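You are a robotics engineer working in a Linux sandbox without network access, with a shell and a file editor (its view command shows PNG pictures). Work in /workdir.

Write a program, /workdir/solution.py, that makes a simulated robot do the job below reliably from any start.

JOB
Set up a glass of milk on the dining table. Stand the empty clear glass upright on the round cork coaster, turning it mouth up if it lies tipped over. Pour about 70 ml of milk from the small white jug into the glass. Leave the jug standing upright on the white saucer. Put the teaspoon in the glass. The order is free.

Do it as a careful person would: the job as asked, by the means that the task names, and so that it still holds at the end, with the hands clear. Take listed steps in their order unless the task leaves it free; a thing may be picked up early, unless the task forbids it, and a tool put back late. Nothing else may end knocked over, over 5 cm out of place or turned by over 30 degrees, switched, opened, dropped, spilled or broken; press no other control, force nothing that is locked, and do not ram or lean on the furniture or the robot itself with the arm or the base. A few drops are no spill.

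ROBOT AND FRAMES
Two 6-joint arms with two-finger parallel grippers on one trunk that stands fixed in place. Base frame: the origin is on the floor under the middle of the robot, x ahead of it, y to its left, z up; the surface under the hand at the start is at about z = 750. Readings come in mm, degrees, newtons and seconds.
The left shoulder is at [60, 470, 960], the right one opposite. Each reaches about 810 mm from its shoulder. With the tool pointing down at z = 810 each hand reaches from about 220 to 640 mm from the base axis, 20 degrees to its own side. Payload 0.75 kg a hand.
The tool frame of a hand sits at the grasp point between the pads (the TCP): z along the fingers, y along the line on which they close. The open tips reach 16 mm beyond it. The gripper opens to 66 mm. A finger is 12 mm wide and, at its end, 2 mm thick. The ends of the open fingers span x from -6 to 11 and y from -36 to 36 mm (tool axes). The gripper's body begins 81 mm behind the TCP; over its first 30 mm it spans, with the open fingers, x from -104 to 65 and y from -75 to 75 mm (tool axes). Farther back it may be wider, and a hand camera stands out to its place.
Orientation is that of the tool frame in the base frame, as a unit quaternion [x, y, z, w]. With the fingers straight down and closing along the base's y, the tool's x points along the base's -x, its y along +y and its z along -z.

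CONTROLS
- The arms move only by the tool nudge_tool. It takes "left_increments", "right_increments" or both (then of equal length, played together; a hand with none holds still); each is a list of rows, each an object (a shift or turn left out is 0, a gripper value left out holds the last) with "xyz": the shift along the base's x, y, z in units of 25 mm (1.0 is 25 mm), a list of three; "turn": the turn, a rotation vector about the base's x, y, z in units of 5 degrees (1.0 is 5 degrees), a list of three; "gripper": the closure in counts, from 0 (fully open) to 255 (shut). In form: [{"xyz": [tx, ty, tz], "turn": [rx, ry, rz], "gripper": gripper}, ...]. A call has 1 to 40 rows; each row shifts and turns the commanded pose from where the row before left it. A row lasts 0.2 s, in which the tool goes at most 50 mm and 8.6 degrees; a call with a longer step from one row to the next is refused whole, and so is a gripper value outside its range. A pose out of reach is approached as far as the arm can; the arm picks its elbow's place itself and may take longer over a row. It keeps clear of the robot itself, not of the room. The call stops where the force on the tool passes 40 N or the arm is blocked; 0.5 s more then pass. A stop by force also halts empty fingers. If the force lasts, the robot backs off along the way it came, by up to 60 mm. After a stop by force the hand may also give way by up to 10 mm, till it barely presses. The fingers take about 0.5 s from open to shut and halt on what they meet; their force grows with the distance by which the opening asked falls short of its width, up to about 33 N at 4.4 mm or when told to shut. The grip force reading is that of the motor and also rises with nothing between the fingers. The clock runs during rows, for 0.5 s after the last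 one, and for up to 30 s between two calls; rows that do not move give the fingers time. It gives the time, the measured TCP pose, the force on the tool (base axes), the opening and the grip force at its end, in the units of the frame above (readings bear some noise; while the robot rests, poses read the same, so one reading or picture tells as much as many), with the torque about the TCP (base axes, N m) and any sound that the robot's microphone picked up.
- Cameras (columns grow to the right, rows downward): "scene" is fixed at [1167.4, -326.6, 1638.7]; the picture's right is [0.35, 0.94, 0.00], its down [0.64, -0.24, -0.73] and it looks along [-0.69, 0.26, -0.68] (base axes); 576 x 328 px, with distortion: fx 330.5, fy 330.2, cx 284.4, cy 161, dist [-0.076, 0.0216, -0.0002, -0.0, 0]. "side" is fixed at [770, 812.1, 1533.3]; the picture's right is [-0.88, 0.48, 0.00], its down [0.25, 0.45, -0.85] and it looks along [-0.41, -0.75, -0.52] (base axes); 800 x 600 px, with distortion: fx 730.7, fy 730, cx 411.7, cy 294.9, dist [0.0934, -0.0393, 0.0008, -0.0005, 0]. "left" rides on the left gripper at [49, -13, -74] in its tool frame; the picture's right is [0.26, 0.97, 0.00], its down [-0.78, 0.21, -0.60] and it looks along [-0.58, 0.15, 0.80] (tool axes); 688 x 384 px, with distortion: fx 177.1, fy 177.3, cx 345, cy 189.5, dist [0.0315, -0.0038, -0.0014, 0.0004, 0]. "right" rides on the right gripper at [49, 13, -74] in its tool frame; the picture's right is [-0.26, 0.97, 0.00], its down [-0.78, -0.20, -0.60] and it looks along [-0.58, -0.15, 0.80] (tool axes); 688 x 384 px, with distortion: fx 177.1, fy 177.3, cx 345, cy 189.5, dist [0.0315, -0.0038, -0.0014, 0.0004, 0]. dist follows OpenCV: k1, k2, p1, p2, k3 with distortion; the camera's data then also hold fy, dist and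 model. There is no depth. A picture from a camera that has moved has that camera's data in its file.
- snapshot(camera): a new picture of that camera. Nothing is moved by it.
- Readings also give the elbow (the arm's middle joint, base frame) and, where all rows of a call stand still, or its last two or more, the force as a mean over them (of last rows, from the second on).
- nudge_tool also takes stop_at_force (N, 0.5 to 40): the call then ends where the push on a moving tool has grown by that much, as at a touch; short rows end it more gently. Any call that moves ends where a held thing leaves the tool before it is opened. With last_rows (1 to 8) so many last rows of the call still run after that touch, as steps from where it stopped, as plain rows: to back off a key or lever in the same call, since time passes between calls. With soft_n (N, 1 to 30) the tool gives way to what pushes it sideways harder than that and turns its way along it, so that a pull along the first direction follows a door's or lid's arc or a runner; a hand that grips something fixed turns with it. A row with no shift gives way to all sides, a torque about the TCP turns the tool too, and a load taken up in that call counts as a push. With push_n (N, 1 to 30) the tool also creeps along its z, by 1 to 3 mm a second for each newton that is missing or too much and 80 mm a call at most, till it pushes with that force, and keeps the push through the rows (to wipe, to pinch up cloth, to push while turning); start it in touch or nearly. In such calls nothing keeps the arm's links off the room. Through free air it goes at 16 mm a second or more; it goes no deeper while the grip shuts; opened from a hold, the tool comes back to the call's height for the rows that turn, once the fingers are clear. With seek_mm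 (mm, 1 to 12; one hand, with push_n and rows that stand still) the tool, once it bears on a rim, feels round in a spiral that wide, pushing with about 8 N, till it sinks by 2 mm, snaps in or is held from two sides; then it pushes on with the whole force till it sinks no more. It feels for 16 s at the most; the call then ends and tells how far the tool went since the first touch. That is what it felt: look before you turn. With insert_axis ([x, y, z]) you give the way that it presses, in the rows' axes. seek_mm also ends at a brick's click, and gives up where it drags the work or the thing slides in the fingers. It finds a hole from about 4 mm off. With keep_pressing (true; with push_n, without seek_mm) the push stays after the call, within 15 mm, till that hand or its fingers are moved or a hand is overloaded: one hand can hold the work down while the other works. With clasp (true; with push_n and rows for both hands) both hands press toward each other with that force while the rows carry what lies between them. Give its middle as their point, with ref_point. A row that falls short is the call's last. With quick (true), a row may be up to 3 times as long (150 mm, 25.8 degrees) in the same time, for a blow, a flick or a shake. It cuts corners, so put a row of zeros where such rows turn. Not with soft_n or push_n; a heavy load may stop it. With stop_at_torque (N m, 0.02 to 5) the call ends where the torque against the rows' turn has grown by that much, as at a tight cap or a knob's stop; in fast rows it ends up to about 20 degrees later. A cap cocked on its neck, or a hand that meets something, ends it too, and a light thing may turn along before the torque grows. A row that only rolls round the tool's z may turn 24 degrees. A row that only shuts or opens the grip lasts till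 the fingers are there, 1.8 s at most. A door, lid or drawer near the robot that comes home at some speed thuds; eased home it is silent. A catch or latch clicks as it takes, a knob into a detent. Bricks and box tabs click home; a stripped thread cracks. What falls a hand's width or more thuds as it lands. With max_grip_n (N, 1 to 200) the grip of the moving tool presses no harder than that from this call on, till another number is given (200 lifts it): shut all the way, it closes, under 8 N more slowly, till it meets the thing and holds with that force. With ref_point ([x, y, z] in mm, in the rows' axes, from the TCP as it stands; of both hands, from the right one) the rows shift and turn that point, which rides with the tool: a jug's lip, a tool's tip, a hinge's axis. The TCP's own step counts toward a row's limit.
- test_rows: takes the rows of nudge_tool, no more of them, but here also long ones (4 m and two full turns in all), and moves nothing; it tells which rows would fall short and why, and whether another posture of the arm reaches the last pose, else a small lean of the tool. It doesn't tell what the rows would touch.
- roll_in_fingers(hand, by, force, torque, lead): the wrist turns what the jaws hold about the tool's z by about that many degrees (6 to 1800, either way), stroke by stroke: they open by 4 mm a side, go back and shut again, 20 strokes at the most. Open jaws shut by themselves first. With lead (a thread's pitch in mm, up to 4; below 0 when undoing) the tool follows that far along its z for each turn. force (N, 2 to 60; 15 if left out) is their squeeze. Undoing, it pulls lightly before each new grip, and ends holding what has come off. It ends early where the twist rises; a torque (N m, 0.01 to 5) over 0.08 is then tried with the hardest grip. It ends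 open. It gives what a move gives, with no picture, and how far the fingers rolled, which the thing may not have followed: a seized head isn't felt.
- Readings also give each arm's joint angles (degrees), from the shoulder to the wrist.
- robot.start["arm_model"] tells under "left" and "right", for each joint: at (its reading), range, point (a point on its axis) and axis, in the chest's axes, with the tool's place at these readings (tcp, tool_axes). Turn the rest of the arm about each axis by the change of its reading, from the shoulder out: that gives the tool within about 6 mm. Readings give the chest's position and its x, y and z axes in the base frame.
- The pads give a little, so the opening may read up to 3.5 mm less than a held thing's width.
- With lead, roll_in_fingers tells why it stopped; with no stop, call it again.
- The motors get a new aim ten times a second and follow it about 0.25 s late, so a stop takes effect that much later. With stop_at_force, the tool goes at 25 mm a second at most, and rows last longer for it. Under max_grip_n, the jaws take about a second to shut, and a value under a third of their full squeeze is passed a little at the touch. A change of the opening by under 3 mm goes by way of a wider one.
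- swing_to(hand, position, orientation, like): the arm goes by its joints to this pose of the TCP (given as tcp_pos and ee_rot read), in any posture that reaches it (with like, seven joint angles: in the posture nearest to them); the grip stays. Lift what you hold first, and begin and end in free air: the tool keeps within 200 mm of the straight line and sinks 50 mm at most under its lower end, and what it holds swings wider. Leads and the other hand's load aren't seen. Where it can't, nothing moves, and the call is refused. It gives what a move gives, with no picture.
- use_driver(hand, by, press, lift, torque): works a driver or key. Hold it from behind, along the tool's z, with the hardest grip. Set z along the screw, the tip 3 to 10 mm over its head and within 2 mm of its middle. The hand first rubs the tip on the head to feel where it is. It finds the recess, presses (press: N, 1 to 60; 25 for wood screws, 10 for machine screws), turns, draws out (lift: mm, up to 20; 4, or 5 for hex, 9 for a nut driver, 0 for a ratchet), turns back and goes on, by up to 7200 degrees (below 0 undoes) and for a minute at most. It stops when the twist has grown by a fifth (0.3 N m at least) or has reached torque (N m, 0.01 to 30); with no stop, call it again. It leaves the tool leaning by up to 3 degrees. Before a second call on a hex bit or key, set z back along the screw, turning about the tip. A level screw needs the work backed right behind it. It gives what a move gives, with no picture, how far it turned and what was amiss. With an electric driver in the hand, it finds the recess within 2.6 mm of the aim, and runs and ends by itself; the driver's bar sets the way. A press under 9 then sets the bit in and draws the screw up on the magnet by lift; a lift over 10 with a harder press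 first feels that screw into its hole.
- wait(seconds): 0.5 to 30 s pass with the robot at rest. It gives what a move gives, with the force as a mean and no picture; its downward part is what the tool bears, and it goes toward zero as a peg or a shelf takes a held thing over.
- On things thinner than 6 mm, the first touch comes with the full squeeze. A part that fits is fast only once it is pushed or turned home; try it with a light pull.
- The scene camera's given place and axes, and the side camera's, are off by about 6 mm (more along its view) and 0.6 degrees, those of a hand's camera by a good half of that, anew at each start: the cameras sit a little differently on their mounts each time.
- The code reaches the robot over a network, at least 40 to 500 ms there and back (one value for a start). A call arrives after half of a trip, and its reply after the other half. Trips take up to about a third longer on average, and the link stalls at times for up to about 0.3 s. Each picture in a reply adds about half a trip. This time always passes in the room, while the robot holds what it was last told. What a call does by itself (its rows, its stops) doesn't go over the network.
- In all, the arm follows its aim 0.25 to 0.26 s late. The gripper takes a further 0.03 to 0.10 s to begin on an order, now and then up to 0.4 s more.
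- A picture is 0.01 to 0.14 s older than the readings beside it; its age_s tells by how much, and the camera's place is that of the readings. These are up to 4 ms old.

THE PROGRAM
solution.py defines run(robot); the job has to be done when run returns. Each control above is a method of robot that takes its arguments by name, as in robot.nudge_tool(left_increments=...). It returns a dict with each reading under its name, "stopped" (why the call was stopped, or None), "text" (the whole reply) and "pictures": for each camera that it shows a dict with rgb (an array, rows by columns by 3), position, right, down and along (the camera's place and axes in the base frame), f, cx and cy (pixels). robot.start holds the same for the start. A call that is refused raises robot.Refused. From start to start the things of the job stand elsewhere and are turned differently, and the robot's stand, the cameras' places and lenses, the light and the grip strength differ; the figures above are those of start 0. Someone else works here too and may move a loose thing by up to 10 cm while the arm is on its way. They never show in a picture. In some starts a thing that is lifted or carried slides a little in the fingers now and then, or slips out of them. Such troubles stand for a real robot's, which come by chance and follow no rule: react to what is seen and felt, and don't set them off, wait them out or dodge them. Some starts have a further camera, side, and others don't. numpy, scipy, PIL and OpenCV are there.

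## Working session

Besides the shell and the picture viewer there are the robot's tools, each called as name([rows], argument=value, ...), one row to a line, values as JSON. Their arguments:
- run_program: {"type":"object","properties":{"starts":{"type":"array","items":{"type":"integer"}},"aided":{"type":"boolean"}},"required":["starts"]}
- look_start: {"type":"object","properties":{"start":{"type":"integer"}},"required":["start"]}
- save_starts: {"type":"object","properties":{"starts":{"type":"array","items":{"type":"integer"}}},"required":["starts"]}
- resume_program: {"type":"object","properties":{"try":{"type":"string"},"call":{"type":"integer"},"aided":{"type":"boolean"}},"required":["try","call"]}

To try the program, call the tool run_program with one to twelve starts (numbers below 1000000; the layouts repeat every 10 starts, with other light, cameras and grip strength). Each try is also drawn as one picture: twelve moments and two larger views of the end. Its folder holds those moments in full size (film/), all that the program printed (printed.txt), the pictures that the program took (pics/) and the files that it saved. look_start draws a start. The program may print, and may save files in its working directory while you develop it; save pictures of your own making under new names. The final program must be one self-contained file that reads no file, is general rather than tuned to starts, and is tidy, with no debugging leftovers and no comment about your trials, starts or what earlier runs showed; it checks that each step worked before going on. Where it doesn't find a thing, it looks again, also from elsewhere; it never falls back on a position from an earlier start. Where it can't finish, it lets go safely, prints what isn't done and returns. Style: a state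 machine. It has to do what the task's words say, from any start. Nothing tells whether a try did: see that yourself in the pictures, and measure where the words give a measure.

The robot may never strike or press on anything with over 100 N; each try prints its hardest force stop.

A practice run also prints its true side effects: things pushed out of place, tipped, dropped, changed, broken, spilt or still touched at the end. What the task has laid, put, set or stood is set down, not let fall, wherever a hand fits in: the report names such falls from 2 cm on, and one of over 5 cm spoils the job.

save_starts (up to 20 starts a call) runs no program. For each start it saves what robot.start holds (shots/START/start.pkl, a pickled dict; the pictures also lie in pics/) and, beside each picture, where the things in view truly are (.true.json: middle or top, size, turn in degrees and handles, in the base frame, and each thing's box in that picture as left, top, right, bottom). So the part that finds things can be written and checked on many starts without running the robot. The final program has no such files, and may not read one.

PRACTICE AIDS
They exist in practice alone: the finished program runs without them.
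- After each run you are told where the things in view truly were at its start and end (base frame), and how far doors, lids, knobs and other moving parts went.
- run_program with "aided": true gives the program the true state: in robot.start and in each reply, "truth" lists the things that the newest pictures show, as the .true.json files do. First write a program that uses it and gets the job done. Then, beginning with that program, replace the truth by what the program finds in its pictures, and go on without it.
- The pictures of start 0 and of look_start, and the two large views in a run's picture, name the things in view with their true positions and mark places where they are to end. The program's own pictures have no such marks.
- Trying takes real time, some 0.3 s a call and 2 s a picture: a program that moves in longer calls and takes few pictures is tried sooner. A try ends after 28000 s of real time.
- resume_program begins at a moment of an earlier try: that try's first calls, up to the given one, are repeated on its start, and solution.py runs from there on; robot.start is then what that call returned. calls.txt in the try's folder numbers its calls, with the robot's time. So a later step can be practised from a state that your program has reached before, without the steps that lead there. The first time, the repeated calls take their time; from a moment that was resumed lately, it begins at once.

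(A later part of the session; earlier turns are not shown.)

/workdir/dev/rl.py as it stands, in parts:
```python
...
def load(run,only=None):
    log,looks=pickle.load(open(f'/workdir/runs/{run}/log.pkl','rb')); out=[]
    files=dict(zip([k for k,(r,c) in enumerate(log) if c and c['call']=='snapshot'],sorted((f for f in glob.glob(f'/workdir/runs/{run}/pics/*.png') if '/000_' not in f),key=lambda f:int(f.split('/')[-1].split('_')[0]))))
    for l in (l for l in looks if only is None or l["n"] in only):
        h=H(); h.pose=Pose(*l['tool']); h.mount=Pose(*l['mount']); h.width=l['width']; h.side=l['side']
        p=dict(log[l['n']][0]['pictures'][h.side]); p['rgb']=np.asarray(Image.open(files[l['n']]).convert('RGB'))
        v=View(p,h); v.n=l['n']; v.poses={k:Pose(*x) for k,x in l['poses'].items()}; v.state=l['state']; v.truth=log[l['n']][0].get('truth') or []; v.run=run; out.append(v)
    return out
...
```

View /workdir/viz/a.png

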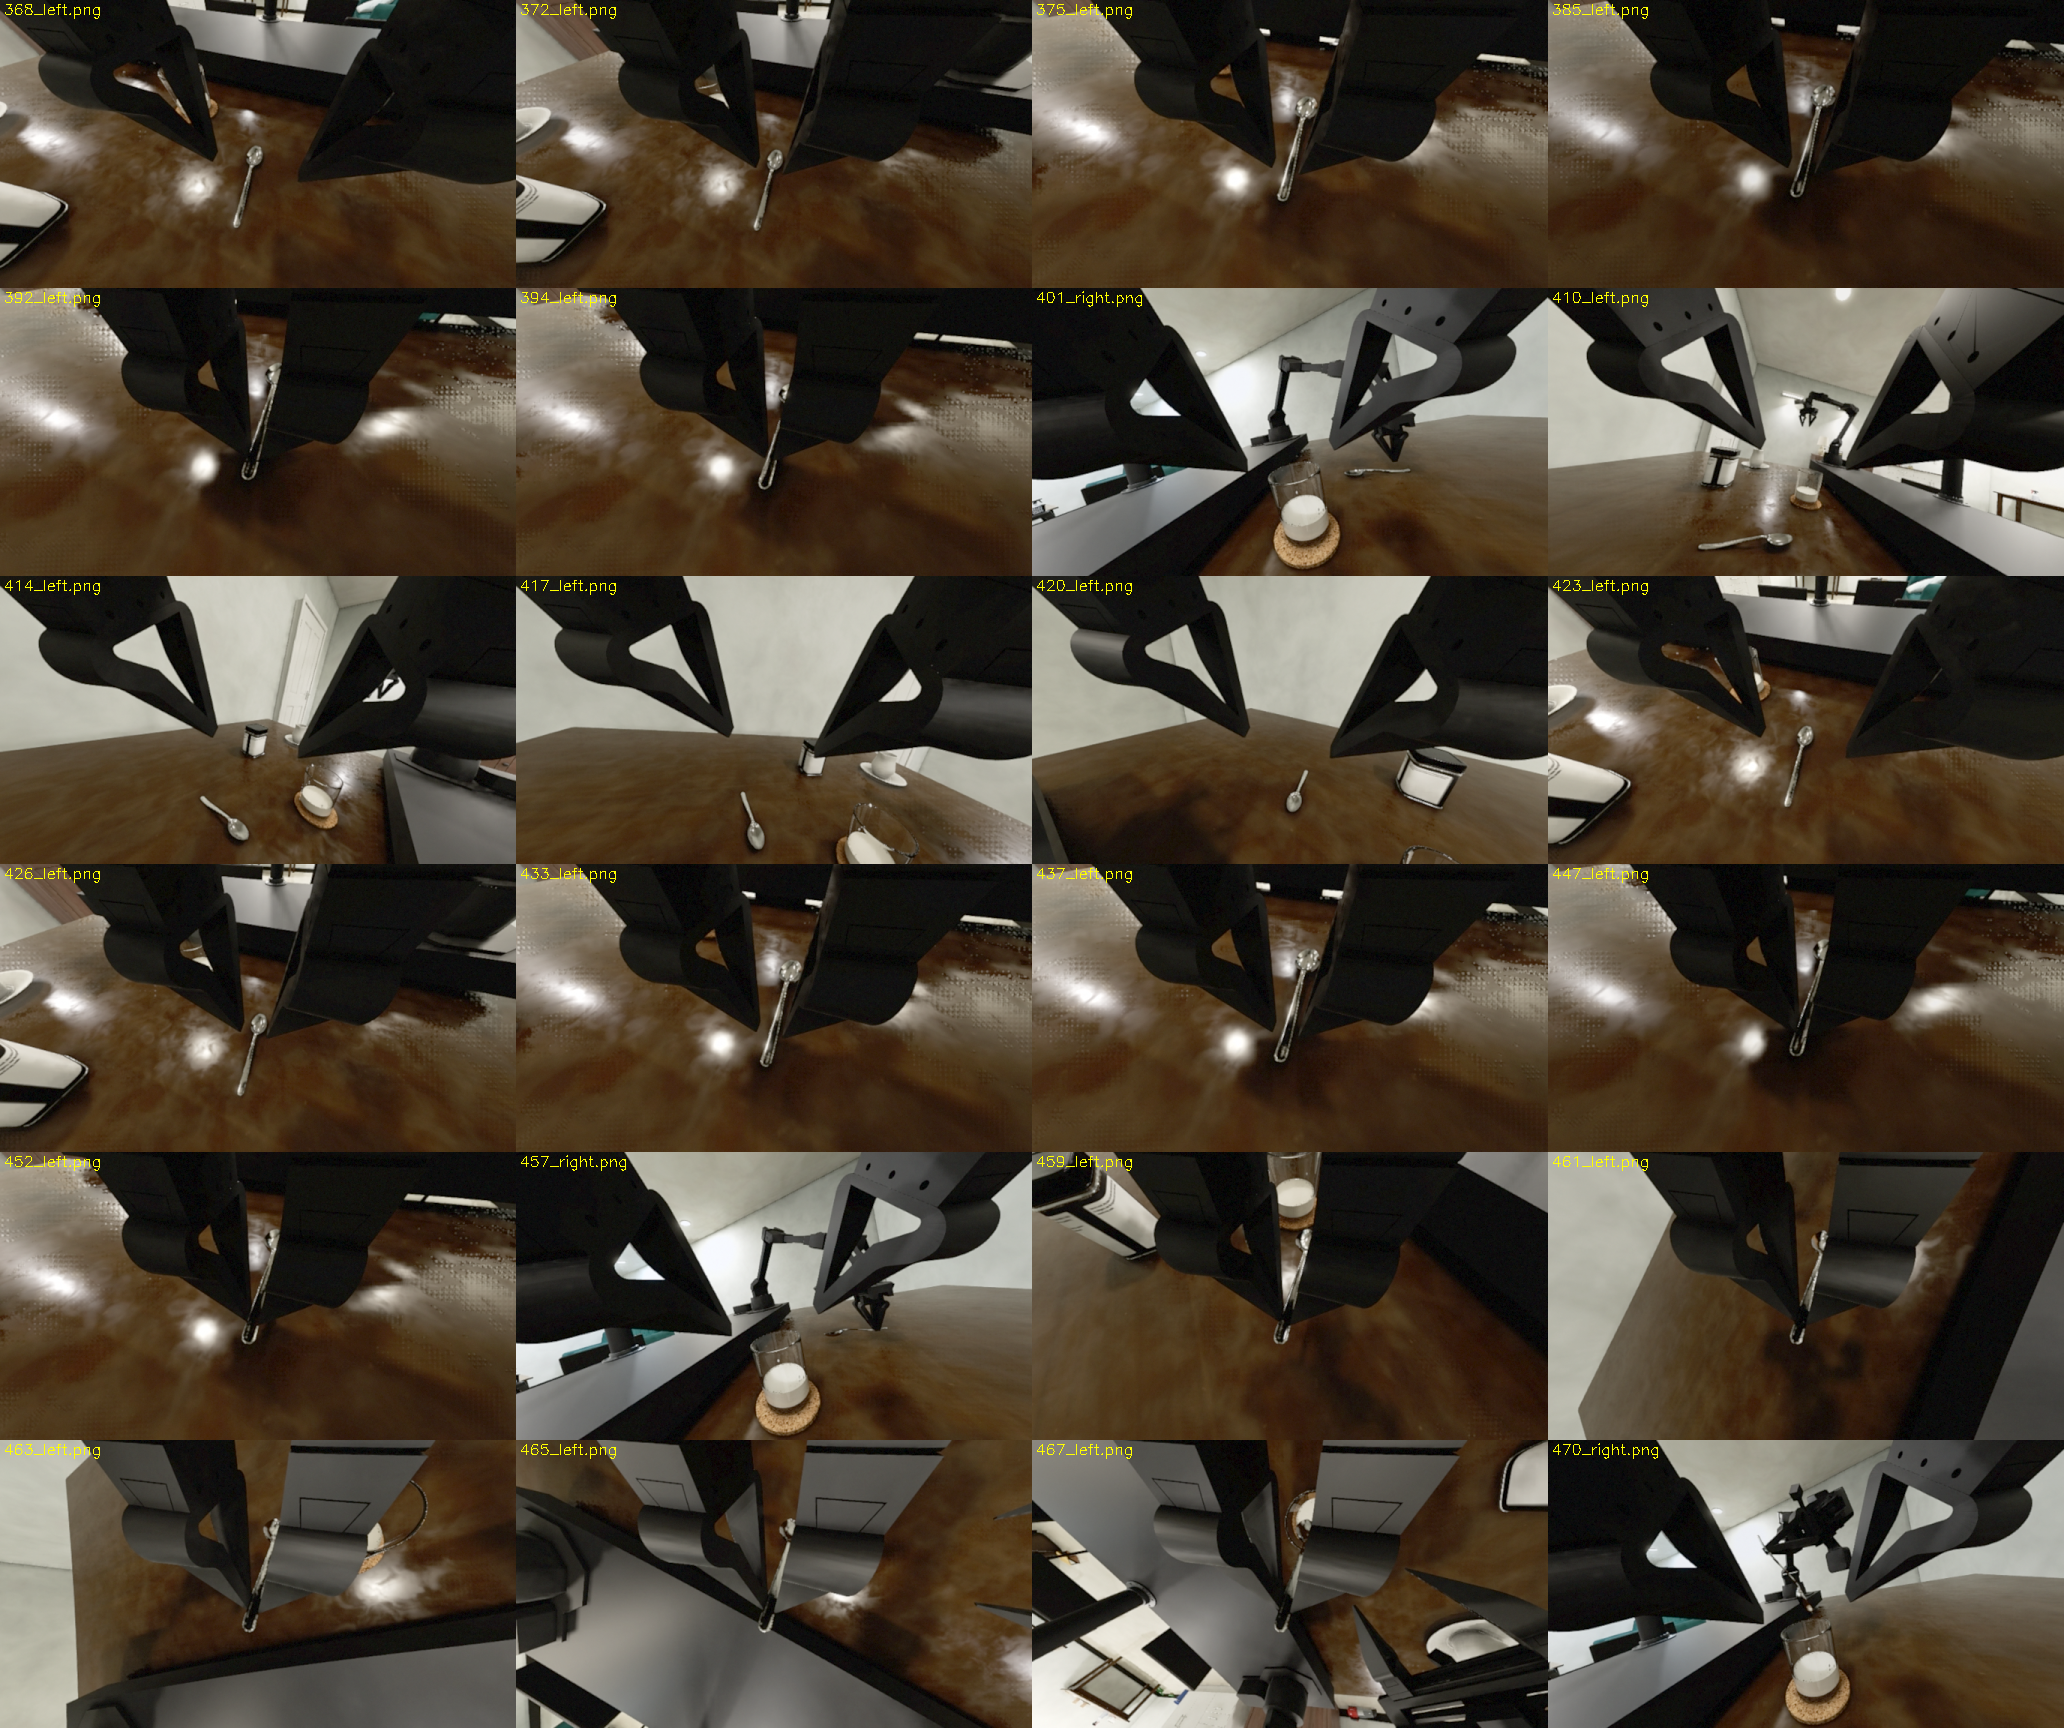

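```bash
cd /workdir && python - <<'E'
import glob,json,cv2,numpy as np
T=[]
for n,pt in ((121,(337,77,805)),(123,(299,-34,805))):
    fs=sorted((f for f in glob.glob(f'runs/022_start{n}/pics/*.json') if '/000_' not in f),key=lambda f:int(f.split('/')[-1].split('_')[0]))
    got=[]
    for f in fs[::-1][:22]:
        c=json.load(open(f)); d=np.array(pt)-c['position']; l=np.array([c['right'],c['down'],c['along']])@d
        u=l[:2]/max(l[2],1)*c['f']+[c['cx'],c['cy']]
        if l[2]>50 and 60<u[0]<630 and 20<u[1]<200: got.append((np.linalg.norm(d),f,u,c['f']/l[2]))
    for _,f,u,s in sorted(got,key=lambda g:g[0])[:4]:
        im=cv2.imread(f[:-5]+'.png'); im=(255*(im/255.)**.6).astype(np.uint8); k=180/(120*s)
        t=cv2.warpAffine(im,np.array([[-k,0,180+k*u[0]],[0,-k,180+k*u[1]]]),(360,360),flags=cv2.INTER_CUBIC)
        cv2.putText(t,f'{n}:'+f.split('/')[-1][:-5],(3,14),0,.5,(0,255,255),1); T.append(t)
    while len(T)%4: T.append(T[0]*0)
cv2.imwrite('viz/a.png',np.vstack([np.hstack(T[k:k+4]) for k in range(0,len(T),4)]))
E
cmp solution.py runs/022_start132/solution.py && echo "solution.py is the file that was tried"
grep -n -i -E "truth|open\(|pickle|imread|imwrite|debug|trial|todo|start [0-9]|savez|\.save\(" solution.py; grep -n "print(" solution.py; grep -n "^import\|^from" solution.py; awk 'length>120' solution.py | wc -l
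```

```text
solution.py is the file that was tried
1754:                print(f'Setback: {fault}.')
1803:            print('Not found: ' + (', '.join(thing.name for thing in scene.missing()) or 'a landmark') + '.')
1817:        print('No way to go on was found.')
2038:        print('Not done: ' + '; '.join(left) + '.' if left else 'Done.', f'The glass holds {scene.milk:.0f} ml.')
6:import contextlib
7:import itertools
8:from collections import namedtuple
9:from functools import lru_cache, partial
11:import cv2
12:import numpy as np
13:from scipy import ndimage
14:from scipy.optimize import least_squares
15:from scipy.spatial import ConvexHull
16:from scipy.spatial.transform import Rotation
0
```

View /workdir/viz/a.png

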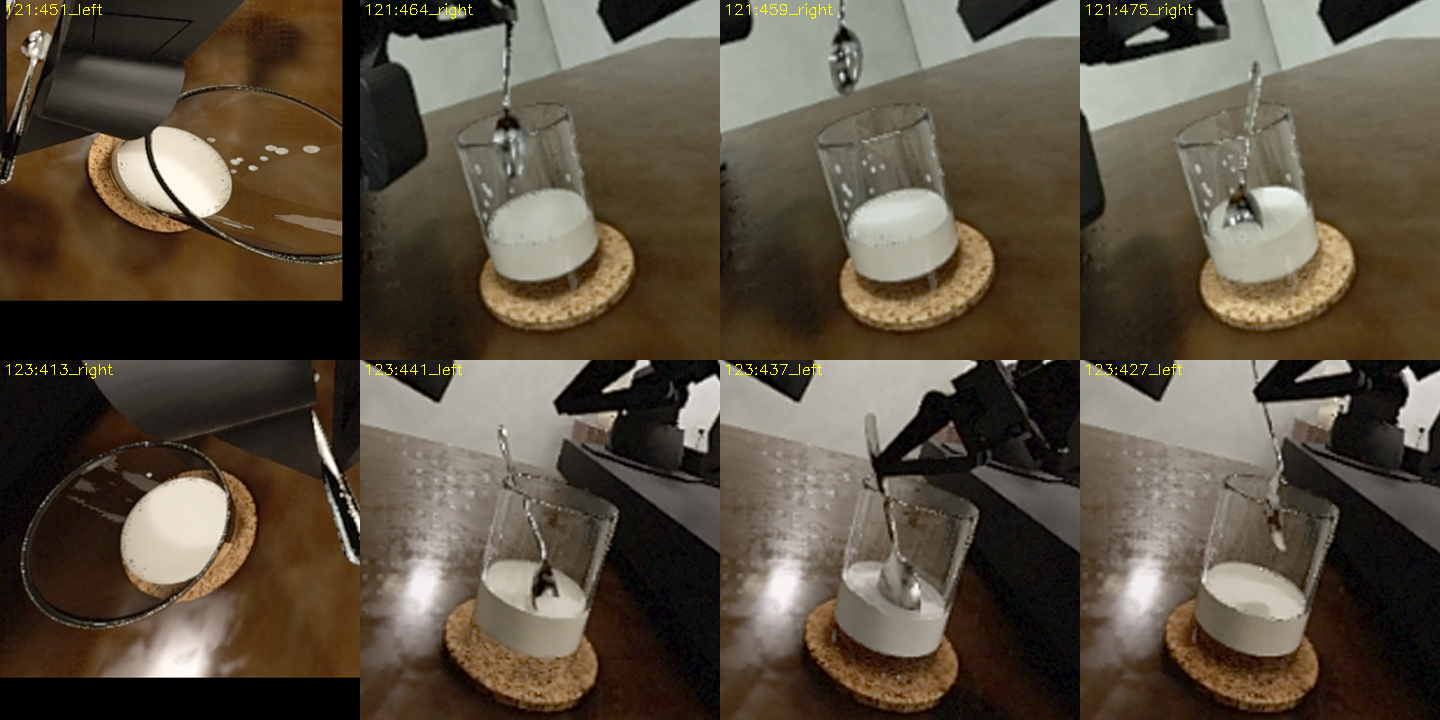

